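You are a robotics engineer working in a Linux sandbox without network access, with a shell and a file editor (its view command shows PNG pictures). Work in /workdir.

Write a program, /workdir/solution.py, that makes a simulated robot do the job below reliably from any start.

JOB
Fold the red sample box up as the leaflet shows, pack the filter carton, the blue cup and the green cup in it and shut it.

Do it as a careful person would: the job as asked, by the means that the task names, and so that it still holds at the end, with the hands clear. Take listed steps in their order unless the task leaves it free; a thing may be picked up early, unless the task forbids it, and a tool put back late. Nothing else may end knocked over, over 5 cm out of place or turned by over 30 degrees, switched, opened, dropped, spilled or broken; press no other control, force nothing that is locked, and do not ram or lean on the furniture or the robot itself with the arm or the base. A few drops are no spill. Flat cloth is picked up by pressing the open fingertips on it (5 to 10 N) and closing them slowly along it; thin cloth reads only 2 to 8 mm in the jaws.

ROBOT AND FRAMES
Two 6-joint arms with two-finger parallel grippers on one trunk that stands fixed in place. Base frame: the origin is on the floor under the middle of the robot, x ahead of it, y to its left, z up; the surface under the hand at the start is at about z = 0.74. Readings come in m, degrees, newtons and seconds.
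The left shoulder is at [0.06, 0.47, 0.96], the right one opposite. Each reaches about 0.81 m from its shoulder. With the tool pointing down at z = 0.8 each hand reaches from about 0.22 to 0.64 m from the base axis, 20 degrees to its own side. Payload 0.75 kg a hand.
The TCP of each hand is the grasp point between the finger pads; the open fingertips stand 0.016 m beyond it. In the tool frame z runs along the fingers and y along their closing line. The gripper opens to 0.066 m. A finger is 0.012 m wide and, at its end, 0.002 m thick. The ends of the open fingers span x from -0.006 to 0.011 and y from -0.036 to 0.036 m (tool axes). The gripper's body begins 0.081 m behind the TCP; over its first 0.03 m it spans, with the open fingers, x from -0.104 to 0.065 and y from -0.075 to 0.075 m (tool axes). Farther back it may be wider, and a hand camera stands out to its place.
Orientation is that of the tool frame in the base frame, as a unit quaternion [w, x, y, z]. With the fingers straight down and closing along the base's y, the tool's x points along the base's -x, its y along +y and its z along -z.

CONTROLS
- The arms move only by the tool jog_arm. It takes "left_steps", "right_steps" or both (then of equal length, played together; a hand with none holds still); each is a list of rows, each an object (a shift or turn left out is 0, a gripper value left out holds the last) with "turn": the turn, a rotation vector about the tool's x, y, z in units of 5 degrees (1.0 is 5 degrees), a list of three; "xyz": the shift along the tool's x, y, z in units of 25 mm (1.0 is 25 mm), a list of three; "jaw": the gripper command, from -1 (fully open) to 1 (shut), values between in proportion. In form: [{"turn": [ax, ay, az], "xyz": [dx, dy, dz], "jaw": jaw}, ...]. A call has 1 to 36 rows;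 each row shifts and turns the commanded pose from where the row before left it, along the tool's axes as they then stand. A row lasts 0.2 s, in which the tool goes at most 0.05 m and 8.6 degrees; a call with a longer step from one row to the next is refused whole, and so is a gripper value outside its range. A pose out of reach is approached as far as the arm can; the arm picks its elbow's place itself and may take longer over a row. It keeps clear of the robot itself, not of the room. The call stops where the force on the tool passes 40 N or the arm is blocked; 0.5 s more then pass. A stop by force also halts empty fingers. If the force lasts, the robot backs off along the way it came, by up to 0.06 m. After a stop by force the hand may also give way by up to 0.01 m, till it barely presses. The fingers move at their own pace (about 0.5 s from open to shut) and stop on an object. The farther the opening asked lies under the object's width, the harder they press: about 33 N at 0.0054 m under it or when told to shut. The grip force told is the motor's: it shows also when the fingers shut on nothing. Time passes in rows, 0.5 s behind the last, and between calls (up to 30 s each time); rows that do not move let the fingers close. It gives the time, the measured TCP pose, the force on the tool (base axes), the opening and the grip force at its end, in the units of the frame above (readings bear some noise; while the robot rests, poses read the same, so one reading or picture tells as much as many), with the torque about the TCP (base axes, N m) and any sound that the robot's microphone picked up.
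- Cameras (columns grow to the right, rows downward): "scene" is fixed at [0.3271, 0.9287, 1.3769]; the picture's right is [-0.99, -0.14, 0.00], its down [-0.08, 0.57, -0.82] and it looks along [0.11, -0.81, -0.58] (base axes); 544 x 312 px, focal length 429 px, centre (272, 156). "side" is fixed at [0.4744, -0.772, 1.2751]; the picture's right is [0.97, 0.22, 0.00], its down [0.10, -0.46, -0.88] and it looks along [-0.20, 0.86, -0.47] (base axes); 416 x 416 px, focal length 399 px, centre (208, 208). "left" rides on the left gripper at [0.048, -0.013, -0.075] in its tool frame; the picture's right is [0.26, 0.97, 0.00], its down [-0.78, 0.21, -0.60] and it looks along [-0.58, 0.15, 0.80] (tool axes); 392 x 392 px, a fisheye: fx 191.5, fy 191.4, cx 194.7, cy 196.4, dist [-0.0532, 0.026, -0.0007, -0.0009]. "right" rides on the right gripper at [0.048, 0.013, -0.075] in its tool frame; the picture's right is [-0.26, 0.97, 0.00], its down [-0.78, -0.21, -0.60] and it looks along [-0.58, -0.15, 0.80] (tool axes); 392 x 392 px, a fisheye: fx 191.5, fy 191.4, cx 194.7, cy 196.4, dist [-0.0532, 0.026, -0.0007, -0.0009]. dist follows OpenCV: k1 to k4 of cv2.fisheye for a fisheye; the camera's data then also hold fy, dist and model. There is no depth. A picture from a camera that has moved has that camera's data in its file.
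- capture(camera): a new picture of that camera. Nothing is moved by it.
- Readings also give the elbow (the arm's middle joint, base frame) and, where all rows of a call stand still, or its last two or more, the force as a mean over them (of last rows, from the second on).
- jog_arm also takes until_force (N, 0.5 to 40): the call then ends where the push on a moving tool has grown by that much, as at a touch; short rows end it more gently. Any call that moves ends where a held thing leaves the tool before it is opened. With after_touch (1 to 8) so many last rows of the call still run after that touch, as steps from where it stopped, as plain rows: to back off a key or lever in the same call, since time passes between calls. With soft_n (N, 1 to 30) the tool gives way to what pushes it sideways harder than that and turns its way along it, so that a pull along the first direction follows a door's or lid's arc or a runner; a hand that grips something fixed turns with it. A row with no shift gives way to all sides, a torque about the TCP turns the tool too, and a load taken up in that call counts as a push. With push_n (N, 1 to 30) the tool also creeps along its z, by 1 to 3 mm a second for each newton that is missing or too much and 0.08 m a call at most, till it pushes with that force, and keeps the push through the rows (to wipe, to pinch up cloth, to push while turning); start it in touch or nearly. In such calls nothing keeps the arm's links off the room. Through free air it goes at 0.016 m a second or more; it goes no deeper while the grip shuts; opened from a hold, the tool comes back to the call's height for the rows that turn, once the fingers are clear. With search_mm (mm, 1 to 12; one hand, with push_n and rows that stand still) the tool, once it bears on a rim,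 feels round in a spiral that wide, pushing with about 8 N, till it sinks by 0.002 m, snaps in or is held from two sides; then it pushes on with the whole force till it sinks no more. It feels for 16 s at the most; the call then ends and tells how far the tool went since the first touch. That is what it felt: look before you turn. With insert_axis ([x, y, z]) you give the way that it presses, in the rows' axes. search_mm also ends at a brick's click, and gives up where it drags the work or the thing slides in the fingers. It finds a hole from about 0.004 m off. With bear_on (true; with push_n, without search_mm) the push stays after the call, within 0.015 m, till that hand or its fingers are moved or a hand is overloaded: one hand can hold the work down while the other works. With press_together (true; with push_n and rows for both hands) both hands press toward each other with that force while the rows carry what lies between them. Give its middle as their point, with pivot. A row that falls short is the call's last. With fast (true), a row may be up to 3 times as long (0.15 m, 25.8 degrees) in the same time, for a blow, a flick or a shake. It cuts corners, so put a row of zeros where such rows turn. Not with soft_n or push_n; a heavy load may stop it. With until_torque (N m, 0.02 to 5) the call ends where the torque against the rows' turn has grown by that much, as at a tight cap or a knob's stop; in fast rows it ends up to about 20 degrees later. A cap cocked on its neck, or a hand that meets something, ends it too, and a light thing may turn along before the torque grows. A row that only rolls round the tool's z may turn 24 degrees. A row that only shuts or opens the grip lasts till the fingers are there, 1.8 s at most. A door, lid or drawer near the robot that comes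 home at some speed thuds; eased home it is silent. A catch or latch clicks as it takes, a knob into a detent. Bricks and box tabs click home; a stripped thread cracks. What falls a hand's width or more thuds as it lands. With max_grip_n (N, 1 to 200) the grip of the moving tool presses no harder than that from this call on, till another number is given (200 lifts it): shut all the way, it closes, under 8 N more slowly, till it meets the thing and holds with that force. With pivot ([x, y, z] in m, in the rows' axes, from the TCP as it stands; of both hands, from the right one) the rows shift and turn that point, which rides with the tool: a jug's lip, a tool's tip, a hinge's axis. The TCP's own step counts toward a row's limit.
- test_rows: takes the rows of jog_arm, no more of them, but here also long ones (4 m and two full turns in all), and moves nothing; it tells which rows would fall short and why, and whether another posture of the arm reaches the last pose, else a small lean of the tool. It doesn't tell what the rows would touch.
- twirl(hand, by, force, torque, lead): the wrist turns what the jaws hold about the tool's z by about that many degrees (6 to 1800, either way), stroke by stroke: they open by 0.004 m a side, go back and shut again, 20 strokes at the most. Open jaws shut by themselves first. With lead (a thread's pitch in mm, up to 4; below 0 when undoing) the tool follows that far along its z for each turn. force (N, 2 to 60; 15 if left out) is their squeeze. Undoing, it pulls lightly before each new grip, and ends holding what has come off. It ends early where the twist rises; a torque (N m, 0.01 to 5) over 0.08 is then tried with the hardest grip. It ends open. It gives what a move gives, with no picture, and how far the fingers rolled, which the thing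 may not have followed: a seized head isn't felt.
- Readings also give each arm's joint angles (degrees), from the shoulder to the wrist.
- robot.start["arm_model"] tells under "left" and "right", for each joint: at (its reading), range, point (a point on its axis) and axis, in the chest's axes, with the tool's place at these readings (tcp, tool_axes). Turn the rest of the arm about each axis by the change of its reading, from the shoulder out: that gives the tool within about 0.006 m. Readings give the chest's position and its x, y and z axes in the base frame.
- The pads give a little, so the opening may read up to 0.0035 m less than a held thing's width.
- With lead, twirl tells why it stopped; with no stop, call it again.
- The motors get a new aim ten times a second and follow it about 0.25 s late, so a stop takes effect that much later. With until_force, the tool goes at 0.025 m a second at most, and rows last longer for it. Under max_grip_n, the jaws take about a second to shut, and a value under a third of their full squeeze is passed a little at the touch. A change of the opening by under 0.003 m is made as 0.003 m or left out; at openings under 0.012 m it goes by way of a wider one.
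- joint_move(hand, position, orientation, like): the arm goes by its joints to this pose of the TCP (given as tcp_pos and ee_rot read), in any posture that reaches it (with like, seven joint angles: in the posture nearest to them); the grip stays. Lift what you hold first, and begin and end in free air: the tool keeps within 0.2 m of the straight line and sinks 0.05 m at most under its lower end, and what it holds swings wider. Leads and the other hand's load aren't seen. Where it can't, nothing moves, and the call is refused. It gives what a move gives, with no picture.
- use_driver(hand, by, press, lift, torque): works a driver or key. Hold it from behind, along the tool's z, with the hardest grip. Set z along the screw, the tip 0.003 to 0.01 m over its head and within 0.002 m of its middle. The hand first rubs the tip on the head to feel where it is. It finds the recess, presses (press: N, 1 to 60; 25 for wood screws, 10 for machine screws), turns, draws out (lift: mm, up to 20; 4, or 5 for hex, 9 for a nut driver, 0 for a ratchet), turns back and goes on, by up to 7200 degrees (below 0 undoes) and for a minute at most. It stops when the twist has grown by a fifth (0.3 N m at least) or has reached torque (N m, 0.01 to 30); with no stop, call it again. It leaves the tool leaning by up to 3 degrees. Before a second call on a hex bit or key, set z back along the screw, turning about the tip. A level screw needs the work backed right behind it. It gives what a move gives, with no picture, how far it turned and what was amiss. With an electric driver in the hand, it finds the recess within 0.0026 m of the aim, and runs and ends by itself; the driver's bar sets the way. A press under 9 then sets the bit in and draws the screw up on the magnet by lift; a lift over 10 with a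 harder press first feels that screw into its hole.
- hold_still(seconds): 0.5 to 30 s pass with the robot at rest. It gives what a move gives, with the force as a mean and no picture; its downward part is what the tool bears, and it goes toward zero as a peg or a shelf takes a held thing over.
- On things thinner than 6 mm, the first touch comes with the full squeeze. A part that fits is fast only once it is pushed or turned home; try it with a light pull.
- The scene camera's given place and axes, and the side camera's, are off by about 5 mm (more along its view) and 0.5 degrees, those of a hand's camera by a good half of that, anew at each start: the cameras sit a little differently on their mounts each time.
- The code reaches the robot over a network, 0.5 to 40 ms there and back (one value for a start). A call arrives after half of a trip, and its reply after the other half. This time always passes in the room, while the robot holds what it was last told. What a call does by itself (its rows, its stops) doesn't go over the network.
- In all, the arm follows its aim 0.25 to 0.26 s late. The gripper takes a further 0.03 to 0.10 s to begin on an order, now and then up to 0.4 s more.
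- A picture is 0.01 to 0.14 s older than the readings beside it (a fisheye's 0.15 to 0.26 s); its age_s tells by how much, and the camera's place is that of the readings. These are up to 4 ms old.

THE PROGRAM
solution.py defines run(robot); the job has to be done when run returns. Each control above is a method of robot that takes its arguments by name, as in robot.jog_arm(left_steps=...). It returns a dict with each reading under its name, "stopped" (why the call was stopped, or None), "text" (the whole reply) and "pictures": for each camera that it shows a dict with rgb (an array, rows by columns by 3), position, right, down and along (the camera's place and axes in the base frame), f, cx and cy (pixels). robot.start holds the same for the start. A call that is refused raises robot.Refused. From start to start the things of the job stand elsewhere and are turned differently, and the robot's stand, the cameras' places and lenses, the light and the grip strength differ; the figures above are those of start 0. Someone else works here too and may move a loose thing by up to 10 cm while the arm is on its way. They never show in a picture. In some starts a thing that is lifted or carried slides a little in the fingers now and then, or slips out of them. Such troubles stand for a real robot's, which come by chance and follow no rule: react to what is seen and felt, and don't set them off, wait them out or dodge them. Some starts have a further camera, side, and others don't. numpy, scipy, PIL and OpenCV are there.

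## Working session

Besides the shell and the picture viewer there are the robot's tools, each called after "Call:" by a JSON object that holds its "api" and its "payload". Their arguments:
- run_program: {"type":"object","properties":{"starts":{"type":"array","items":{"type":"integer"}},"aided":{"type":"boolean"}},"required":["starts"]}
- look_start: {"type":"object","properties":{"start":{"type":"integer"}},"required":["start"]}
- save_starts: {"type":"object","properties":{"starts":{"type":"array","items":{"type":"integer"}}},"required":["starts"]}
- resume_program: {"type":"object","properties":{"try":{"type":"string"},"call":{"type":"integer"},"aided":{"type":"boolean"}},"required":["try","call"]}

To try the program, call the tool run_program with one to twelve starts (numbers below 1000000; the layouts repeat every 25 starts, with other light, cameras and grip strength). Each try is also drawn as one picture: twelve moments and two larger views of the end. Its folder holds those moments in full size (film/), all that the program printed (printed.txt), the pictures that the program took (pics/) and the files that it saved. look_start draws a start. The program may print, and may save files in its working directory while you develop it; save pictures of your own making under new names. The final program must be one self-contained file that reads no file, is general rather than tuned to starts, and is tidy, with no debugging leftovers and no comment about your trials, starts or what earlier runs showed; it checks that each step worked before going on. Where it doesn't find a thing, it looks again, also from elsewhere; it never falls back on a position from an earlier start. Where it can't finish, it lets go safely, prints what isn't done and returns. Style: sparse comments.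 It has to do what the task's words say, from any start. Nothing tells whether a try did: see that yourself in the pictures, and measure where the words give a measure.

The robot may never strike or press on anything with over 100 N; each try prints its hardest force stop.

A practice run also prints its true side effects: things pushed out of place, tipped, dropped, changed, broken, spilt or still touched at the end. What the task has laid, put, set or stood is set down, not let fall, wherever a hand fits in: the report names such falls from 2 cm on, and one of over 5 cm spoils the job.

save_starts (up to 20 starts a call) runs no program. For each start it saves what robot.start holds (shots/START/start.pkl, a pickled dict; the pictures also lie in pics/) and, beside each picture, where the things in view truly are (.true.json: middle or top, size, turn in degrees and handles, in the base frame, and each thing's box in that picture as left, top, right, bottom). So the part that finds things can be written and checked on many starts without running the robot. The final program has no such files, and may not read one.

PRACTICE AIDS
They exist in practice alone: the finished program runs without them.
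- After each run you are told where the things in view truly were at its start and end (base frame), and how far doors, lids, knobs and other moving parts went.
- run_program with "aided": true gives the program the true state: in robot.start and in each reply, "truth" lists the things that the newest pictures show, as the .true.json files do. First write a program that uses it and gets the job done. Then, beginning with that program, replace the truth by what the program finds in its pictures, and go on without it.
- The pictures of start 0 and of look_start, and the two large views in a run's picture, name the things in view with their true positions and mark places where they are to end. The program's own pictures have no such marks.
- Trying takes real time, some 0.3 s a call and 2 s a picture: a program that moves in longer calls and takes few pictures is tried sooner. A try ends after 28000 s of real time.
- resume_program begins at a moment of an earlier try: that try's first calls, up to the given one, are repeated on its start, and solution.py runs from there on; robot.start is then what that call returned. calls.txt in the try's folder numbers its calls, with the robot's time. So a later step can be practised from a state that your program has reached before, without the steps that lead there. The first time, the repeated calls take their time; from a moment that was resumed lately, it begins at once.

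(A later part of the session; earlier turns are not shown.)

```bash
cd /workdir && ls && wc -l src/*.py && cat mk L
```

```text
L
__pycache__
log.txt
mk
old
pics
runs
shots
show.py
solution.py
src
start0
t10.py
t11.py
t12.py
t7.py
t8.py
t9.py
tl.py
v
x1.py
x2.py
  180 src/a_base.py
  125 src/b_box.py
  170 src/c_arm.py
   39 src/d_map.py
  172 src/e_robot.py
    4 src/g_job.py
   76 src/z_dev.py
  766 total
#!/bin/bash
# ./mk test.py [run mark]
cd /workdir; cat src/[a-z]_*.py > solution.py
if [ -n "$2" ]; then d=$(ls -d runs/$2* | tail -1); echo "STATE=$(cat $d/state_$3.txt); STAGE='$3'" >> solution.py; echo $d $(grep "MARK $3 " $d/log.txt); else echo "STATE=None; STAGE=None" >> solution.py; fi
cat $1 >> solution.py; python3 -m py_compile solution.py
#!/bin/bash
d=$(ls -d /workdir/runs/${2}* | tail -1); grep -E "${1:-.}" $d/log.txt | cut -c1-${W:-220}
```

```bash
cd /workdir && cat src/a_base.py src/b_box.py
```

```text
"""Folds the red sample box, packs it and shuts it. Lengths are in mm, angles in degrees."""
import copy
import functools
import itertools

import cv2
import numpy as np
from scipy.ndimage import map_coordinates
from scipy.spatial import cKDTree
from scipy.spatial.transform import Rotation

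TABLE = 740.0
SIGN = {'left': 1, 'right': -1}
X, Y, Z = np.eye(3)


class Failed(Exception):
    pass


def vec(*a):
    return np.array(a, float)


def unit(v):
    return v / (np.linalg.norm(v, axis=-1, keepdims=True) + 1e-12)


def rot(v):
    return Rotation.from_rotvec(v, degrees=True).as_matrix()


def rotvec(R):
    return Rotation.from_matrix(R).as_rotvec(degrees=True)


def cos_sin(a):
    return np.cos(np.radians(a)), np.sin(np.radians(a))


def rz(a):
    c, s = cos_sin(a)
    return np.array([[c, -s, 0], [s, c, 0], [0, 0, 1]])


def ry(a):
    c, s = cos_sin(a)
    return np.array([[c, 0, s], [0, 1, 0], [-s, 0, c]])


def wrap(a):
    return (a + 180) % 360 - 180


def tool(azimuth, tilt, roll=0):
    """Fingers lean from straight down by tilt toward azimuth, rolled about their own axis."""
    return rz(azimuth) @ ry(180 - tilt) @ rz(roll)


# ---------------------------------------------------------------- kinematics

UPPER, FORE, HAND, KINK = 305.94, 300.0, 199.7, 11.31


def shoulder(side):
    return vec(60, 470 * side, 960)


def chain(side, q):
    """Points and axes of the six joints, TCP and tool axes."""
    waist = rz(q[0])
    elbow = shoulder(side) + waist @ ry(q[1] + KINK)[:, 2] * UPPER
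    fore = waist @ ry(q[1] + q[2]) @ rz(q[3])
    wrist = elbow + fore[:, 2] * FORE
    R = fore @ ry(q[4]) @ rz(q[5])
    points = np.array([shoulder(side), shoulder(side), elbow, wrist, wrist, wrist])
    axes = np.array([Z, waist[:, 1], waist[:, 1], fore[:, 2], fore[:, 1], R[:, 2]])
    return points, axes, wrist + R[:, 2] * HAND, R


def forward(side, q):
    return chain(side, q)[2:]


def inverse(side, p, R):
    d = p - R[:, 2] * HAND - shoulder(side)
    bend = np.arccos(np.clip((d @ d - UPPER ** 2 - FORE ** 2) / (2 * UPPER * FORE), -1, 1))
    lean = np.arctan2(np.hypot(d[0], d[1]), d[2]) - np.arctan2(FORE * np.sin(bend), UPPER + FORE * np.cos(bend))
    waist, lean, bend = np.degrees([np.arctan2(d[1], d[0]), lean, bend])
    M = (rz(waist) @ ry(lean + bend)).T @ R
    w = np.degrees([np.arctan2(M[1, 2], M[0, 2]), np.arccos(np.clip(M[2, 2], -1, 1)), np.arctan2(M[2, 1], -M[2, 0])])
    return np.r_[waist, lean - KINK, bend + KINK, w]


def jacobian(side, q, point=np.zeros(3)):
    """Shift of a point of the tool (mm) and its turn (degrees) for each degree of the joints."""
    points, axes, p, R = chain(side, q)
    return np.r_[np.radians(np.cross(axes, p + R @ point - points).T), axes.T]


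# ---------------------------------------------------------------- pictures

class Camera:
    def __init__(self, picture):
        self.rgb = picture['rgb']
        self.p = np.array(picture['position']) * 1000
        u, _, v = np.linalg.svd(np.array([picture[k] for k in ('right', 'down', 'along')]).T)
        self.R = u @ v
        self.f = vec(picture['f'], picture.get('fy', picture['f']))
        self.c = vec(picture['cx'], picture['cy'])
        self.dist = picture['dist'] if picture.get('model') == 'fisheye' else None

    def bend(self, a):
        return a * (1 + sum(k * a ** (2 * i + 2) for i, k in enumerate(self.dist)))

    def project(self, points, move=None):
        """Pixels of the points; move is a further shift and turn of the camera."""
        p, R = (self.p, self.R) if move is None else (self.p + move[:3], rot(move[3:]) @ self.R)
        c = (points - p) @ R
        if self.dist is None:
            return self.c + self.f * c[..., :2] / np.maximum(c[..., 2:], 1e-3)
        r = np.linalg.norm(c[..., :2], axis=-1, keepdims=True) + 1e-9
        return self.c + self.f * c[..., :2] / r * self.bend(np.minimum(np.arctan2(r, c[..., 2:]), 1.5))

    def rays(self, pixels):
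        m = (pixels - self.c) / self.f
        if self.dist is None:
            return unit(np.concatenate([m, np.ones_like(m[..., :1])], -1)) @ self.R.T
        a = np.linspace(0, 1.6, 400)
        a = np.interp(np.linalg.norm(m, axis=-1, keepdims=True), self.bend(a), a)
        return np.concatenate([unit(m) * np.sin(a), np.cos(a)], -1) @ self.R.T

    def covers(self, pixels, margin=3):
        h, w = self.rgb.shape[:2]
        inside = (pixels >= margin).all(-1) & (pixels < vec(w, h) - 1 - margin).all(-1)
        return inside if self.dist is None else inside & (np.linalg.norm(pixels - self.c, axis=-1) < 193 - margin)

    def move(self, move):
        self.p, self.R = self.p + move[:3], rot(move[3:]) @ self.R


def sample(image, pixels):
    return map_coordinates(image, [pixels[..., 1], pixels[..., 0]], order=1, mode='nearest')


def along(corners, spacing, closed=False):
    """Evenly spread points of a polyline, with its direction at each."""
    corners = np.array(corners, float)
    points, ways = [], []
    for a, b in zip(corners, np.roll(corners, -1, 0) if closed else corners[1:]):
        n = int(round(np.linalg.norm(b - a) / spacing))
        points += [a + (b - a) * (i + 0.5) / n for i in range(n)]
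        ways += [unit(b - a)] * n
    return np.array(points), np.array(ways)


def normals(camera, points, ways, outward, move=None):
    pixels = camera.project(points, move)
    t = unit(camera.project(points + ways, move) - pixels)
    n = np.c_[t[:, 1], -t[:, 0]]
    return pixels, n * np.sign(((camera.project(points + outward, move) - pixels) * n).sum(1, keepdims=True))


def find_drops(image, pixels, n, reach):
    """Where the image falls most steeply along each normal, and by how much."""
    s = np.arange(-reach - 1, reach + 1.01, 0.25)
    profile = sample(image, pixels[:, None] + n[:, None] * s[:, None])
    drop = profile[:, :-8] - profile[:, 8:]
    return pixels + n * s[4:-4][drop.argmax(1)][:, None], drop.max(1)


def robust_step(residual, x, scale, prior, rounds=3):
    """Gauss-Newton with outliers played down; prior is the expected size of each unknown."""
    for _ in range(rounds):
        r = residual(x)
        J = np.array([(residual(x + d * 0.01) - r) / 0.01 for d in np.eye(len(x))]).T
        w = 1 / (1 + (r / scale) ** 2) / scale ** 2
        H = J.T @ (J * w[:, None])
        x = x - np.linalg.solve(H + np.diag(1 / prior ** 2), J.T @ (w * r) + x / prior ** 2)
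    return x, H


# ---------------------------------------------------------------- the box
# Box frame: origin under the middle of the base, x toward the lid, y to the left.

CARD = 3.0


def mirrored(half):
    return list(half) + [(x, -y) for x, y in half[::-1]]


def make_panels():
    """name: (parent, point of the crease, way from the crease to the free edge, flat outline)"""
    panels = {
        'base': (None, (0, 0), (1, 0), mirrored([(-64.1, 91.2), (64, 91.2)])),
        'front': ('base', (-64.1, 0), (-1, 0), mirrored([(-113.3, 92.7), (-64.1, 92.7)])),
        'top': ('front', (-113.3, 0), (-1, 0), mirrored([(-119.3, 90), (-113.3, 90)])),
        'inner': ('top', (-119.3, 0), (-1, 0), mirrored([(-166.2, 86.5), (-119.3, 89.2)])),
        'back': ('base', (64, 0), (1, 0), mirrored([(64, 92.7), (113, 92.7)])),
        'lid': ('back', (113, 0), (1, 0), mirrored([(113, 88), (231, 88)])),
        'flap': ('lid', (231, 0), (1, 0), mirrored([(231, 82.6), (272.5, 71.4)]))}
    for s in (1, -1):
        for name, parent, at, way, outline in (
                ('side', 'base', (0, 91.2), (0, 1), [(-60.8, 91.2), (-60.8, 141), (60.8, 141), (60.8, 91.2)]),
                ('front ear', ('side', s), (-60.8, 117), (-1, 0),
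                 [(-60.8, 94.5), (-120.7, 94.5), (-120.7, 129), (-100, 139.3), (-60.8, 139.3)]),
                ('back ear', ('side', s), (60.8, 117), (1, 0),
                 [(60.8, 139.3), (97.5, 139.3), (117.8, 129), (117.8, 94.5), (60.8, 94.5)]),
                ('wing', 'lid', (171, 86.7), (0, 1),
                 [(119.5, 86.7), (121.2, 94), (126.2, 102.5), (142.3, 117.6), (164, 128.5), (209.4, 128.5), (224.7, 86.7)])):
            panels[name, s] = parent, at * vec(1, s), way * vec(1, s), np.array(outline)[::s] * (1, s)
    return {k: (parent, np.r_[at, CARD / 2], np.r_[way, 0.0], np.array(outline, float))
            for k, (parent, at, way, outline) in panels.items()}


PANELS = make_panels()
OUTLINE = np.array(mirrored([
    (-166.2, 32.5), (-169.3, 33.5), (-169.3, 66), (-166.2, 67.3), (-166.2, 86.5), (-120.7, 89.2), (-120.7, 129),
    (-100, 139.3), (-61, 139.3), (-61, 140.9), (61, 140.9), (61, 139.3), (97.5, 139.3), (117.8, 129), (117.8, 94.5),
    (119.5, 87), (121.2, 94), (126.2, 102.5), (142.3, 117.6), (164, 128.5), (209.4, 128.5), (224.2, 88.4),
    (231.4, 88.4), (231.4, 82.6), (272.5, 71.4)]))
RIM, RIM_WAY = along(np.c_[OUTLINE, np.full(len(OUTLINE), CARD)], 5, closed=True)
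RIM, RIM_WAY = (a[(abs(abs(RIM[:, 0]) - 119) > 3) | (abs(RIM[:, 1]) > 97)] for a in (RIM, RIM_WAY))
RIM_OUT = np.cross(Z, RIM_WAY)


class Box:
    def __init__(self, x, y, yaw):
        self.pose = vec(x, y, yaw)
        self.angles = dict.fromkeys(PANELS, 0.0)

    @property
    def R(self):
        return rz(self.pose[2])

    def world(self, *point):
        """Base-frame place of a point, or of an array of points, given in the box frame."""
        return np.squeeze(np.array(point, float)) @ self.R.T + vec(*self.pose[:2], TABLE)

    def local(self, points):
        return (points - vec(*self.pose[:2], TABLE)) @ self.R

    def frames(self, angles=None):
        """For each panel the turn and shift that take its flat points into the base frame."""
        angles = {**self.angles, **(angles or {})}
        frames = {None: (self.R, self.world(0, 0, 0))}
        for name, (parent, at, way, _) in PANELS.items():
            R, t = frames[parent]
            fold = rot(np.cross(way, Z) * angles[name]) if angles[name] else np.eye(3)
            frames[name] = R @ fold, t + R @ (at - fold @ at)
        return frames

    def point(self, name, reach, slide=0.0, above=0.0, angles=None):
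        """A point of a panel: reach from its crease, slide along it, above its inner face."""
        _, at, way, _ = PANELS[name]
        R, t = self.frames(angles)[name]
        return R @ (at + way * reach + abs(np.cross(way, Z)) * slide + Z * above) + t

    def distance(self, points, angles=None, skip=()):
        frames, nearest = self.frames(angles), np.inf
        for name, (_, _, _, outline) in PANELS.items():
            if name not in skip:
                R, t = frames[name]
                nearest = np.minimum(nearest, block_distance((points - t) @ R, np.r_[outline.min(0), 0],
                                                             np.r_[outline.max(0), CARD]))
        return nearest


def block_distance(points, low, high):
    d = np.maximum(low - points, points - high)
    return np.linalg.norm(np.maximum(d, 0), axis=-1) + np.minimum(d.max(-1), 0)


def redness(rgb):
    f = cv2.GaussianBlur(rgb.astype(np.float32), (0, 0), 0.7)
    return (f[..., 0] - f[..., 1]) / (f[..., 0] + f[..., 1] + 30)


def sight_blank(camera, box, search=7):
    """The move of the camera that lays the flat blank's outline on its picture, and how firmly it is known."""
    red, light = redness(camera.rgb), camera.rgb.max(2).astype(np.float32)
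    points, ways, out = box.world(RIM), RIM_WAY @ box.R.T, RIM_OUT @ box.R.T
    seen = np.where(light > 0.45 * np.median(light[60:250, 100:290]), red, np.nan)
    pixels, n = normals(camera, points[::3], ways[::3], out[::3])
    pairs = camera.p + 100 * camera.rays(np.array([pixels - 4 * n, pixels + 4 * n]))
    steps = np.arange(-search, search + 0.1, 1.4)
    best, move = -1, None
    for turn in np.stack(np.meshgrid(steps, steps, steps[::2]), -1).reshape(-1, 3):
        trial = np.r_[0, 0, 0, camera.R @ turn]
        inner, outer = sample(seen, camera.project(pairs, trial))
        score = np.nansum(np.clip(inner - outer, -0.15, 0.15))
        if score > best:
            best, move = score, trial
    for reach in (10, 7, 5, 3, 2):
        pixels, n = normals(camera, points, ways, out, move)
        edge, drop = find_drops(red, pixels, n, reach)
        good = (drop > 0.07) & np.isfinite(sample(seen, edge + 3 * n)) & camera.covers(edge)
        if good.sum() < 50:
            return None

        def residual(m):
            return ((camera.project(points[good], m) - edge[good]) * n[good]).sum(1)
        move, firmness = robust_step(residual, move, reach / 4, vec(30, 30, 30, 10, 10, 10))
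    return (move, firmness) if (np.abs(residual(move)) < 0.7).sum() >= 50 else None
```

```bash
cd /workdir && cat src/c_arm.py src/d_map.py
```

```text
# ---------------------------------------------------------------- the arms

OPEN = 66.0
DEAD_BAND = vec(0.12, 0.8, 0.43, 0.2, 0.22, 0.15)
SAG = vec(0, 1.0, 0.5, 0, 0, 0)
GIVE = vec(0.7, 0.2, 0.2, 0.3, 0.05, 0.3)  # degrees for each N m
FINGER_EDGES = (([(-1.2, 33.3, 11.7), (-15.9, 37, -30.3)], (-1, -1, 0)),
                ([(1.9, 33, 14.7), (6.9, 33, 14.7)], (0, -1, 1)),
                ([(9.6, 37, 11.7), (15, 46.3, -13.3)], (1, 0, 0.5)))


def tip(finger=0, gap=OPEN):
    """The end of the finger on the tool's +y or -y side, or (0) the middle between them."""
    return vec(4.5, finger * (gap / 2 + 1), 15)


@functools.lru_cache(None)
def finger_points(finger, gap, spacing):
    """Points on the four edges of a finger, in the tool frame."""
    rings = [[(x, finger * (gap / 2 + y), z) for x in xs for y in ys]
             for z, xs, ys in ((15, (0, 10), (0, 2)), (-28, (-16, 20), (4, 22)), (-68, (-27, 30), (7, 28)))]
    return np.vstack([rings[0]] + [along(edge, spacing)[0] for edge in zip(*rings)])


@functools.lru_cache(None)
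def hull(gap):
    """Points on the outside of the gripper, in the tool frame."""
    points = [*finger_points(1, gap, 10), *finger_points(-1, gap, 10)]
    for low, high in (((-22, -78, -95), (22, 78, -70)), ((40, -28, -95), (65, 28, -70)),
                      ((-120, -21, -135), (-55, 21, -90)), ((-35, -35, -230), (35, 35, -95))):
        axes = [np.linspace(a, b, 2 + (b - a) // 30) for a, b in zip(low, high)]
        points += list(np.stack(np.meshgrid(*axes), -1).reshape(-1, 3))
    return np.array(points)


class Way:
    """A pose to pass: the tool's point `at` lies at p. push is a force to exert there, gap the jaws' opening."""

    def __init__(self, p, R, at=(0, 0, 0), push=(0, 0, 0), gap=None):
        self.at, self.R, self.push, self.gap = vec(*at), R, vec(*push), gap
        self.tcp = p - R @ self.at

    def shifted(self, shift):
        return Way(self.tcp + self.R @ self.at + shift, self.R, self.at, gap=self.gap)


class Arm:
    def __init__(self, name, reply):
        self.name, self.side = name, SIGN[name]
        self.offsets = np.zeros(18)  # of the joints, the shoulder's place and turn, the camera's place and turn
        self.gap, self.middle = OPEN, SAG.copy()
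        self.read(reply)
        p, R = forward(self.side, self.q)
        camera = Camera(reply['pictures'][name])
        self.mount = vec(48.1, -12.8 * self.side, -74.9), R.T @ camera.R
        self.restart()

    def read(self, reply):
        turn = Rotation.from_quat(np.roll(reply[self.name + '_ee_rot'], -1)).as_matrix()
        self.q = inverse(self.side, np.array(reply[self.name + '_tcp_pos']) * 1000, turn)
        self.force = np.array(reply[self.name + '_force'])
        self.width = reply[self.name + '_gripper_width'] * 1000

    def restart(self):
        self.sent, self.aim = self.q, self.q
        self.heading, self.run, self.push = np.zeros(6), np.zeros(6), np.zeros(3)

    def pose(self, q=None, offsets=None):
        """Where the TCP truly is at these joint readings."""
        o = self.offsets if offsets is None else offsets
        p, R = forward(self.side, (self.q if q is None else q) + o[:6])
        lean, pivot = rot(o[9:12]), shoulder(self.side)
        return lean @ (p - pivot) + pivot + o[6:9], lean @ R

    def joints(self, p, R):
        o = self.offsets
        lean, pivot = rot(o[9:12]), shoulder(self.side)
        return inverse(self.side, (p - pivot - o[6:9]) @ lean + pivot, lean.T @ R) - o[:6]

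    def camera_pose(self, q=None, offsets=None):
        o = self.offsets if offsets is None else offsets
        p, R = self.pose(q, o)
        return p + R @ (self.mount[0] + o[12:15]), R @ rot(o[15:]) @ self.mount[1]

    def where(self, at):
        p, R = self.pose()
        return p + R @ at

    def body(self, q=None, gap=None):
        p, R = self.pose(self.aim if q is None else q)
        return p + hull(self.gap if gap is None else gap) @ R.T

    def row(self, q, push=np.zeros(3), at=np.zeros(3)):
        """The next row toward joint readings q, led by what friction, sag and the push will take off it."""
        step, self.aim, self.push = q - self.aim, q, push
        self.heading = np.clip(self.heading + step / 0.08, -1, 1)
        self.run = np.where(self.run * step >= 0, self.run + step, step)
        torque = np.degrees(jacobian(self.side, q, at)[:3].T @ push) / 1000
        p0, R0 = forward(self.side, self.sent)
        self.sent = q + DEAD_BAND * self.heading - self.middle + GIVE * torque
        p, R = forward(self.side, self.sent)
        return {'xyz': (R0.T @ (p - p0) / 25).tolist(), 'turn': (rotvec(R0.T @ R) / 5).tolist(),
                'jaw': float(1 - 2 * self.gap / OPEN)}

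    def learn(self):
        """After a move through free air: where the joints come to rest beside their aim."""
        rest = np.clip(self.q - self.sent + DEAD_BAND * self.heading, SAG - 1, SAG + 1)
        self.middle += 0.6 * (rest - self.middle) * (abs(self.run) > 0.5)

    def correct(self):
        """Leads the joints on that rest beside their aim."""
        miss = self.q - self.aim
        off = abs(miss) > 0.07
        self.middle = np.clip(self.middle + miss * off * 0.8, SAG - 1, SAG + 1)
        self.heading = np.where(off, -np.sign(miss), self.heading)

    def fit_fingers(self, cameras):
        """The camera's shift on its mount, from where the open fingers stand in its pictures."""
        light = np.percentile([c.rgb.max(2) for c in cameras], 75, axis=0).astype(np.float32)
        dark = -np.log(cv2.GaussianBlur(light, (0, 0), 0.7) + 10)
        camera = copy.copy(cameras[0])
        camera.p, camera.R = self.mount
        points, ways, out = [], [], []
        for flip in (vec(1, 1, 1), vec(1, -1, 1)):
            for (a, b), side in FINGER_EDGES:
                points += list(np.linspace(a, b, 8) * flip)
                ways += [unit(np.subtract(b, a)) * flip] * 8
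                out += [side * flip] * 8
        points, ways, out = np.array(points), np.array(ways), np.array(out)
        shifts = np.stack(np.meshgrid(*[np.arange(-9, 9.1, 1.5)] * 3), -1).reshape(-1, 1, 3)
        pixels, n = camera.project(points - shifts), normals(camera, points, ways, out)[1]
        contrast = np.clip(sample(dark, pixels - 2 * n) - sample(dark, pixels + 2 * n), 0, 0.5)
        move = np.r_[shifts[contrast.sum(1).argmax(), 0], 0, 0, 0]
        for reach in (4, 3, 2):
            pixels, n = normals(camera, points, ways, out, move)
            edge, drop = find_drops(dark, pixels, n, reach)
            move, firmness = robust_step(lambda m: ((camera.project(points, m) - edge) * n).sum(1)[drop > 0.15],
                                         move, reach / 4, vec(3, 3, 3, 0.3, 0.3, 0.3))
        return move, firmness


def strain(q):
    """How many degrees the joints are beyond their comfortable range."""
    return max(0, 32 - q[2], q[2] - 150, abs(q[3]) - 130, 14 - q[4], q[4] - 118, abs(q[5]) - 168, q[1] - 64)


def weights(firmness, slack):
    """Turns an error into standard deviations, given how firmly it was measured and the model's own slack."""
    return np.linalg.cholesky(np.linalg.inv(np.linalg.inv(firmness + 1e-6 * np.eye(6)) + np.diag(slack ** 2))).T


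OFFSET_SIZES = 2 * vec(0.7, 0.5, 0.5, 3, 3, 3, 3, 3, 2, 0.25, 0.25, 0.01, 3, 3, 3, 0.3, 0.3, 0.3)


def calibrate(arms, views, fingers, pose):
    """Fits the arms' offsets and the blank's pose to views: (arm, readings, camera in the box frame, weights)."""
    def residual(x):
        offsets, box = dict(zip(arms, x[:36].reshape(2, 18))), Box(*pose + x[36:])
        out = [W @ (offsets[arm][12:] - move) for arm, (move, W) in fingers.items()]
        for arm, q, (p, R), W in views:
            cp, cR = arm.camera_pose(q, offsets[arm])
            out.append(W @ np.r_[cp - box.world(p), rotvec(cR @ (box.R @ R).T)])
        return np.concatenate(out)
    x = np.r_[arms[0].offsets, arms[1].offsets, 0, 0, 0]
    for scale in (20, 6, 2):
        x, _ = robust_step(residual, x, scale, np.r_[OFFSET_SIZES, OFFSET_SIZES, 50, 50, 50], 2)
    arms[0].offsets, arms[1].offsets = x[:36].reshape(2, 18)
    return pose + x[36:], np.linalg.norm(residual(x)[12:].reshape(-1, 6), axis=1)


# ---------------------------------------------------------------- the table from above

CELL = 5.0
GROUND = np.stack([*np.mgrid[0:900:CELL, -650:650:CELL], np.full((180, 260), TABLE)], -1)


def ground_view(camera, height=0.0):
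    """The picture laid on the table's plane, and where it shows that plane rather than the dark robot."""
    pixels = camera.project(GROUND + Z * height).astype(np.float32)
    rgb = cv2.remap(cv2.GaussianBlur(camera.rgb, (0, 0), 0.8), pixels[..., 0], pixels[..., 1], cv2.INTER_LINEAR)
    shown = camera.covers(pixels)
    middle = shown & (abs(GROUND[..., 0] - 450) < 200) & (abs(GROUND[..., 1] + 50) < 350)
    if middle.sum() < 100:
        return rgb, shown & False, middle
    shown &= rgb.max(2) > 0.5 * np.percentile(rgb.max(2)[middle], 70)
    return rgb, shown, shown & middle


def find_blank(cameras):
    """Rough pose of the flat blank, or None."""
    votes, count = 0, 1e-3
    for camera in cameras:
        rgb, shown, middle = ground_view(camera)
        if middle.any():
            red = redness(rgb)
            table = min(np.percentile(red[middle], 25), 0.15)
            votes, count = votes + np.clip((red - table - 0.14) / 0.08, -1, 1) * shown, count + shown
    votes = np.pad((votes / np.maximum(count, 1) + 0 * GROUND[..., 0]).astype(np.float32), 60)
    best, pose = 0.35, None
    for yaw in range(-180, 180, 3):
        inside = np.zeros((121, 121), np.uint8)
        cv2.fillPoly(inside, [np.int32((OUTLINE @ rz(yaw)[:2, :2].T / CELL + 60)[:, ::-1] * 8)], 1, shift=3)
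        ring = cv2.dilate(inside, np.ones((15, 15))) - inside
        score = cv2.matchTemplate(votes, np.float32(inside / inside.sum() - ring / ring.sum()) / 2, cv2.TM_CCORR)
        if score.max() > best:
            best, pose = score.max(), np.r_[GROUND[np.unravel_index(score.argmax(), score.shape)][:2], yaw]
    return pose
```

```bash
cd /workdir && cat src/e_robot.py src/g_job.py src/z_dev.py x2.py show.py tl.py
```

```text
# ---------------------------------------------------------------- moving

PLATE = vec(-300, -700, 780), vec(200, 700, 830)
VIEWS = ((0, 0, 0), (-25, 15, 70), (0, 30, 110), (20, 10, -40), (-35, 35, -90), (-35, 15, -130))


class Stopped(Failed):
    pass


class Hands:
    """Both arms, what stands round them, and moves that keep clear of it."""

    def __init__(self, robot):
        self.robot, self.sounds = robot, ''
        self.left, self.right = self.arms = [Arm(name, robot.start) for name in SIGN]
        self.box, self.stand, self.items = None, None, {}

    def other(self, arm):
        return self.left if arm is self.right else self.right

    def take(self, reply):
        for arm in self.arms:
            arm.read(reply)
        self.sounds += str(reply.get('sound') or '')
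        return reply

    def wait(self, seconds):
        self.take(self.robot.hold_still(seconds=seconds))

    def picture(self, arm):
        camera = Camera(self.robot.capture(camera=arm.name)['pictures'][arm.name])
        camera.p, camera.R = arm.camera_pose()
        return camera

    def send(self, rows, rest=0):
        rows = {arm: r + [{}] * rest for arm, r in rows.items()}
        for i in range(0, len(next(iter(rows.values()))), 36):
            reply = self.take(self.robot.jog_arm(**{arm.name + '_steps': r[i:i + 36] for arm, r in rows.items()}))
            if reply['stopped']:
                for arm in rows:
                    arm.restart()
                raise Stopped(reply['stopped'])

    def move(self, paths, pace=12, rest=0):
        """Takes each arm straight through its list of ways, pace mm a row."""
        rows = {arm: [] for arm in paths}
        for ways in zip(*paths.values()):
            starts = [(*arm.pose(arm.aim), arm.push) for arm in paths]
            n = 1
            for arm, way, (p, R, push) in zip(paths, ways, starts):
                n = max(n, np.linalg.norm(way.tcp - p) / pace, np.linalg.norm(rotvec(R.T @ way.R)) / 5,
                        np.linalg.norm(way.push - push) / 4)
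                arm.gap = arm.gap if way.gap is None else way.gap
            for t in np.linspace(0, 1, int(np.ceil(n)) + 1)[1:]:
                for arm, way, (p, R, push) in zip(paths, ways, starts):
                    turn, point = R @ rot(rotvec(R.T @ way.R) * t), p + R @ way.at
                    q = arm.joints(point + (way.tcp + way.R @ way.at - point) * t - turn @ way.at, turn)
                    rows[arm].append(arm.row(q, push + (way.push - push) * t, way.at))
        self.send(rows, rest)

    def settle(self, arm, within=1.0):
        for _ in range(4):
            if np.linalg.norm(arm.pose()[0] - arm.pose(arm.aim)[0]) < within:
                break
            arm.correct()
            self.send({arm: [arm.row(arm.aim)]}, 1)

    def room_distance(self, points):
        near = block_distance(points, *PLATE)
        if self.stand is None:
            for corner in (vec(440, 10, 0), vec(550, -90, 0)):
                near = np.minimum(near, block_distance(points, corner, vec(1000, 800, TABLE + 270)))
        else:
            beside = map_coordinates(self.stand, ((points - GROUND[0, 0])[..., :2] / CELL).T, order=1, mode='nearest')
            near = np.minimum(near, np.maximum(beside.T, points[..., 2] - TABLE - 270))
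        for item in self.items.values():
            near = np.minimum(near, item.distance(points))
        return near

    def clearance(self, arm, q):
        points = arm.body(q)
        return min(points[:, 2].min() - TABLE, self.room_distance(points).min(), self.box.distance(points).min(),
                   cKDTree(self.other(arm).body()).query(points)[0].min() - 15)

    def travel(self, arm, way, rest=0):
        """Through free air to a way, by the joints and over whatever lies between."""
        if way.gap is not None and way.gap < arm.gap:
            arm.gap = way.gap
        ends = [arm.pose(arm.aim), (way.tcp, way.R)]
        home = unit((shoulder(arm.side) - way.tcp) * [1, 1, 0])
        best, route = -np.inf, None
        for shift in (0 * Z, 40 * Z, 80 * Z, 140 * Z, 80 * Z + 80 * home, 200 * Z + 60 * home):
            stops = [arm.aim, *(arm.joints(p + shift, R) for p, R in ends), arm.joints(*ends[1])]
            path = np.vstack([np.linspace(a, b, 2 + int(self.rows_between(arm, a, b)))[1:]
                              for a, b in zip(stops, stops[1:]) if abs(b - a).max() > 1e-3] or [stops[-1]])
            room = [self.clearance(arm, q) for q in [arm.aim, *path]]
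            score = min(room) - min(room[0], room[-1], 20) - 5 * max(0, 15 - path[:, 2].min())
            if score > best:
                best, route = score, path
            if score > -1:
                break
        rows = [arm.row(q) for q in route]
        if way.gap is not None and way.gap != arm.gap:
            arm.gap = way.gap
            rows += [arm.row(route[-1]) for _ in range(3)]
        self.send({arm: rows}, rest)
        arm.learn()

    @staticmethod
    def rows_between(arm, a, b):
        v = np.array([jacobian(arm.side, q) @ (b - a) for q in (a, (a + b) / 2, b)])
        return max(np.linalg.norm(v[:, :3], axis=1).max() / 30, np.linalg.norm(v[:, 3:], axis=1).max() / 6.5,
                   abs(b - a).max() / 7)

    def park(self, arm):
        self.travel(arm, Way(vec(290, 310 * arm.side, 950), tool(-40 * arm.side, 0), gap=OPEN))

    def reachable(self, arm, ways):
        return all(strain(arm.joints(way.tcp, way.R)) == 0 for way in ways)

    def view_of(self, arm, R, points, heights=(110, 150)):
        """A clear pose, turned as R, from which the hand's camera sees most of the points."""
        camera = copy.copy(self.lens[arm.name])
        centre, best, choice = points.mean(0), -np.inf, None
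        for dx, dy, z in itertools.product(range(-200, 121, 40), range(-80, 241, 40), heights):
            way = Way(vec(centre[0] + dx, centre[1] + dy * arm.side, TABLE + z), R, gap=OPEN)
            camera.p, camera.R = way.tcp + R @ arm.mount[0], R @ arm.mount[1]
            pixels = camera.project(points)
            seen = camera.covers(pixels, 15) & ((pixels[:, 1] < 140) | (abs(pixels[:, 0] - 195) < 60))
            score = (seen * np.minimum(1, 230 / np.linalg.norm(points - camera.p, axis=1)) ** 2).mean()
            if score > best and self.reachable(arm, [way]) and self.clearance(arm, arm.joints(way.tcp, R)) > 35:
                best, choice = score, way
        return choice

    def survey(self):
        """Finds the flat blank and measures the arms' errors against its outline."""
        cameras = [Camera(p) for p in self.robot.start['pictures'].values()]
        self.lens = {name: Camera(self.robot.start['pictures'][name]) for name in SIGN}
        pose = find_blank(cameras)
        self.box = Box(*pose)
        for arm in self.arms:
            way = Way(vec(290, 310 * arm.side, 1000), tool(-40 * arm.side, 0))
            self.take(self.robot.joint_move(hand=arm.name, position=(way.tcp / 1000).tolist(),
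                                            orientation=np.roll(Rotation.from_matrix(way.R).as_quat(), 1).tolist()))
            arm.restart()
            arm.sent = inverse(arm.side, way.tcp, way.R)
        shots = []
        for arm in self.arms:
            for turn, tilt, roll in VIEWS:
                way = self.view_of(arm, tool((turn - 50) * arm.side, tilt, roll * arm.side), self.box.world(RIM))
                if way:
                    self.travel(arm, way, rest=3)
                    shots.append((arm, arm.q, self.picture(arm)))
            self.park(arm)
        fingers = {}
        for arm in self.arms:
            move, firmness = arm.fit_fingers([camera for a, _, camera in shots if a is arm])
            fingers[arm] = move, weights(firmness, vec(0.4, 0.4, 0.4, 0.1, 0.1, 0.1))
        for search in (10, 3):
            views = []
            for arm, q, camera in shots:
                camera.p, camera.R = arm.camera_pose(q)
                found = sight_blank(camera, self.box, search)
                if found:
                    camera.move(found[0])
                    views.append((arm, q, (self.box.local(camera.p), self.box.R.T @ camera.R),
                                  weights(found[1], vec(0.4, 0.4, 0.4, 0.08, 0.08, 0.08))))
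            self.box.pose, misfit = calibrate(self.arms, views, fingers, self.box.pose)
            log('cal', pose, self.box.pose, misfit)


class Job(Hands):
    pass


# ================================================================ development harness
import pickle, base64, zlib, time, io, traceback
LOG = open('log.txt', 'w'); REC = []; TRUTH = {}
def log(*a):
    f = lambda x: np.round(x, 1).tolist() if isinstance(x, (np.ndarray, float, np.floating)) else x
    print(*[f(x) for x in a], file=LOG, flush=True)
SHORT = {'front wall': 'front', 'wall top': 'top', 'inner wall': 'inner', 'back wall': 'back', 'lid': 'lid', 'lid flap': 'flap'}
for _n, _s in SIGN.items():
    SHORT.update({_n + ' side': ('side', _s), _n + ' front ear': ('front ear', _s), _n + ' back ear': ('back ear', _s), _n + ' lid wing': ('wing', _s)})
def abbr(k): return k if isinstance(k, str) else ''.join(w[0] for w in k[0].split()) + 'LR'[k[1] < 0]
class Proxy:
    def __init__(s, r, n=0): s.r, s.n, s.start, s.Refused = r, n, r.start, r.Refused; s.note(r.start)
    def note(s, rep):
        s.t = rep.get('time_s', getattr(s, 't', 0))
        for t in rep.get('truth') or []: TRUTH[t['name']] = dict(t, n=s.n)
    def __getattr__(s, k):
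        def f(**a):
            s.n += 1; rep = getattr(s.r, k)(**a); s.note(rep); s.last = rep
            if rep.get('stopped'): log('STOP', rep['stopped'][:150])
            if 'short' in rep.get('text', '') or 'sound' in rep.get('text', '').lower(): log('TEXT', [l[:200] for l in rep['text'].split('\n') if 'short' in l or 'sound' in l.lower()])
            return rep
        return f
def true_angles(): return {SHORT[n[15:]]: t['now'] for n, t in TRUTH.items() if n[15:] in SHORT and 'now' in t}
def true_pose():
    b = TRUTH['red sample box']; return vec(b['centre'][0] * 1000, b['centre'][1] * 1000, wrap(b['yaw'] + 90))
def freeze(o):
    class P(pickle.Pickler):
        def persistent_id(s, x):
            if isinstance(x, Proxy): return 'robot'
            if isinstance(x, type) and globals().get(x.__name__) is x and x.__module__ == Proxy.__module__: return 'class ' + x.__name__
    f = io.BytesIO(); P(f).dump(o); return base64.b64encode(zlib.compress(f.getvalue())).decode()
def thaw(txt, robot):
    class U(pickle.Unpickler):
        def persistent_load(s, k): return robot if k == 'robot' else globals()[k[6:]]
    return U(io.BytesIO(zlib.decompress(base64.b64decode(txt)))).load()
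class Dev(Job):
    gauge = np.zeros(3); tag = ''
    def say(s, tag, *arms):
        a = true_angles(); o = []
        for arm in arms:
            at = getattr(arm, 'at', tip()); p, R = arm.pose(arm.aim); o += [arm.name[0], 'aim', s.box.local(p + R @ at), 'err', (arm.where(at) - p - R @ at) @ s.box.R, 'F', (arm.force @ s.box.R).round(), 'w', round(arm.width, 1)]
        d = true_pose() + s.gauge - s.box.pose if TRUTH else np.zeros(3); b = TRUTH.get('red sample box', {})
        ch = {k: v for k, v in a.items() if abs(v - s.__dict__.setdefault('said', {}).get(k, 0)) > 0.6}; s.said.update(ch)
        log(f'[{s.robot.t:.0f}]', tag, *o, ' '.join(f'{abbr(k)}={v:.0f}' for k, v in ch.items()), *(['box', d.round()] if abs(d).max() > 1.5 else []), *(['tilt', b.get('tilt'), b['centre'][2]] if b.get('tilt') else []))
    def move(s, paths, *a, **k):
        for arm, w in paths.items(): arm.at = w[-1].at
        super().move(paths, *a, **k)
    def truly(s):
        s.box.pose = true_pose() + s.gauge; s.box.angles.update(true_angles())
    def keep(s, name, camera, tag):
        REC.append(dict(cam=name, tag=tag, camera=dict(camera.__dict__), truth=dict(TRUTH), angles=true_angles(), pose=true_pose() + s.gauge if TRUTH else None, belief=(s.box.pose.copy(), dict(s.box.angles)), bodies=[a.body(a.q) for a in s.arms], gaps=[a.width for a in s.arms]))
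    def picture(s, arm):
        c = super().picture(arm); s.keep(arm.name, c, s.tag); return c
    def snap(s, tag, *names):
        s.tag = tag
        for n in names or ('side', 'scene'):
            if n in SIGN: s.picture(getattr(s, n))
            else: s.keep(n, Camera(s.robot.capture(camera=n)['pictures'][n]), tag)
    def survey(s):
        super().survey()
        if TRUTH: s.gauge = s.box.pose - true_pose(); log('gauge', s.gauge, [a.offsets.round(1).tolist() for a in s.arms])
    def mark(s, name):
        log('MARK', name, s.robot.n)
        for c in s.lens.values(): c.rgb = np.zeros_like(c.rgb)
        open(f'state_{name}.txt', 'w').write(repr((s.robot.n, freeze((s.__dict__, TRUTH)))))
def run(robot):
    t0 = time.time(); job = None
    if STATE:
        robot = Proxy(robot, STATE[0]); job = Test.__new__(Test); d, T = thaw(STATE[1], robot); job.__dict__.update(d); T.update(TRUTH); TRUTH.update(T)
    else: job = Test(Proxy(robot))
    try: job.test(STAGE)
    except Exception: log(traceback.format_exc()[-900:]); job.snap('error')
    finally:
        pickle.dump(REC, open('rec.pkl', 'wb')); log('END', job.robot.n, job.robot.t, 'real', round(time.time() - t0))
class Test(Dev):
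    def test(s,stage):
        s.survey(); s.mark('cal')
import argparse,glob
from tl import *
for f in sorted(glob.glob('/workdir/src/[abc]_*.py')): exec(open(f).read())
def cam(r): c=Camera.__new__(Camera); c.__dict__.update(r['camera']); return c
if __name__=='__main__':
    ap=argparse.ArgumentParser(); ap.add_argument('cams'); ap.add_argument('-c',type=int,default=4); ap.add_argument('-s',type=int,default=392); ap.add_argument('-p',type=float,nargs=4,default=[0,0,40,170]); ap.add_argument('-r'); ap.add_argument('-k',default=':'); ap.add_argument('-t'); ap.add_argument('-m',action='store_true')
    a=ap.parse_args(); d=sorted(glob.glob(f'/workdir/runs/{a.r}*'))[-1] if a.r else None
    R=[r for r in rec(d) if r['cam'] in a.cams.split(',') and (not a.t or any(t in str(r['tag']) for t in a.t.split(',')))]
    idx=list(range(len(R))); idx=eval(f'idx[{a.k}]') if ':' in a.k else eval(f'[{a.k}]'); ims=[]
    for i in idx:
        r=R[i]; c=cam(r); box=Box(*(r['belief'][0] if r['pose'] is None else r['pose'])); box.angles.update(r['angles'] or r['belief'][1]); f=a.s/392; o=np.zeros(2); h=a.s
        if c.dist is None:
            P=box.world(*a.p[:3]); w=c.f[0]*a.p[3]/np.linalg.norm(P-c.p); f=a.s/(2*w); h=int(a.s*.8); o=vec(a.s/2,h*.55)-f*c.project(P)
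        im=cv2.warpAffine(c.rgb,np.array([[f,0,o[0]],[0,f,o[1]]]),(a.s,h),flags=cv2.INTER_CUBIC); im=(255*(im/255.)**0.7).astype(np.uint8)
        if a.m:
            for k,(Rk,t) in box.frames().items():
                if k: 
                    for u in c.project(along(np.c_[PANELS[k][3],np.full(len(PANELS[k][3]),1.5)],4,True)[0]@Rk.T+t)*f+o: cv2.circle(im,(int(u[0]+.5),int(u[1]+.5)),0,(0,255,255),-1)
        ims.append(im)
    sheet(ims,a.c,'/workdir/v/a.png',size=(a.s,max(i.shape[0] for i in ims)),labels=[f"{i} {R[i]['tag']}" for i in idx])
import json,pickle,numpy as np
def truth(i):
    T={}
    for c in ['scene','side','left','right']:
        try:
            for t in json.load(open(f'/workdir/shots/{i}/pics/000_{c}.true.json'))['things']: T[t['name']]=t
        except FileNotFoundError: pass
    return T
def start(i): return pickle.load(open(f'/workdir/shots/{i}/start.pkl','rb'))
import cv2,glob,os
def lastrun(k=1): return sorted(glob.glob('/workdir/runs/*'))[-k]
def rec(d=None): return pickle.load(open((d or lastrun())+'/rec.pkl','rb'))
def sheet(ims,cols,out,size=None,labels=None):
    if size: 
        o=[]
        for i in ims:
            f=min(size[0]/i.shape[1],size[1]/i.shape[0]); j=cv2.resize(i,None,fx=f,fy=f,interpolation=cv2.INTER_CUBIC if f>1 else cv2.INTER_AREA)
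            c=np.zeros((size[1],size[0],3),np.uint8); c[:j.shape[0],:j.shape[1]]=j[:size[1],:size[0]]; o.append(c)
        ims=o
    ims=[np.ascontiguousarray(i) for i in ims]
    if labels:
        for i,l in zip(ims,labels): cv2.putText(i,str(l),(3,14),0,0.5,(255,255,0),1,cv2.LINE_AA)
    while len(ims)%cols: ims.append(np.zeros_like(ims[0]))
    cv2.imwrite(out,np.vstack([np.hstack(ims[i:i+cols]) for i in range(0,len(ims),cols)])[:,:,::-1])
def proj(P,X):
    X=np.asarray(X,float); Rc=np.array([P['right'],P['down'],P['along']]); c=(X-np.array(P['position']))@Rc.T
    if P.get('model')=='fisheye':
        r=np.hypot(c[...,0],c[...,1])+1e-12; th=np.arctan2(r,c[...,2]); k=P['dist']; d=th*(1+k[0]*th**2+k[1]*th**4+k[2]*th**6+k[3]*th**8)
        return np.stack([P['cx']+P['f']*d*c[...,0]/r,P['cy']+P['fy']*d*c[...,1]/r],-1)
    return np.stack([P['cx']+P['f']*c[...,0]/c[...,2],P['cy']+P['f']*c[...,1]/c[...,2]],-1)
```

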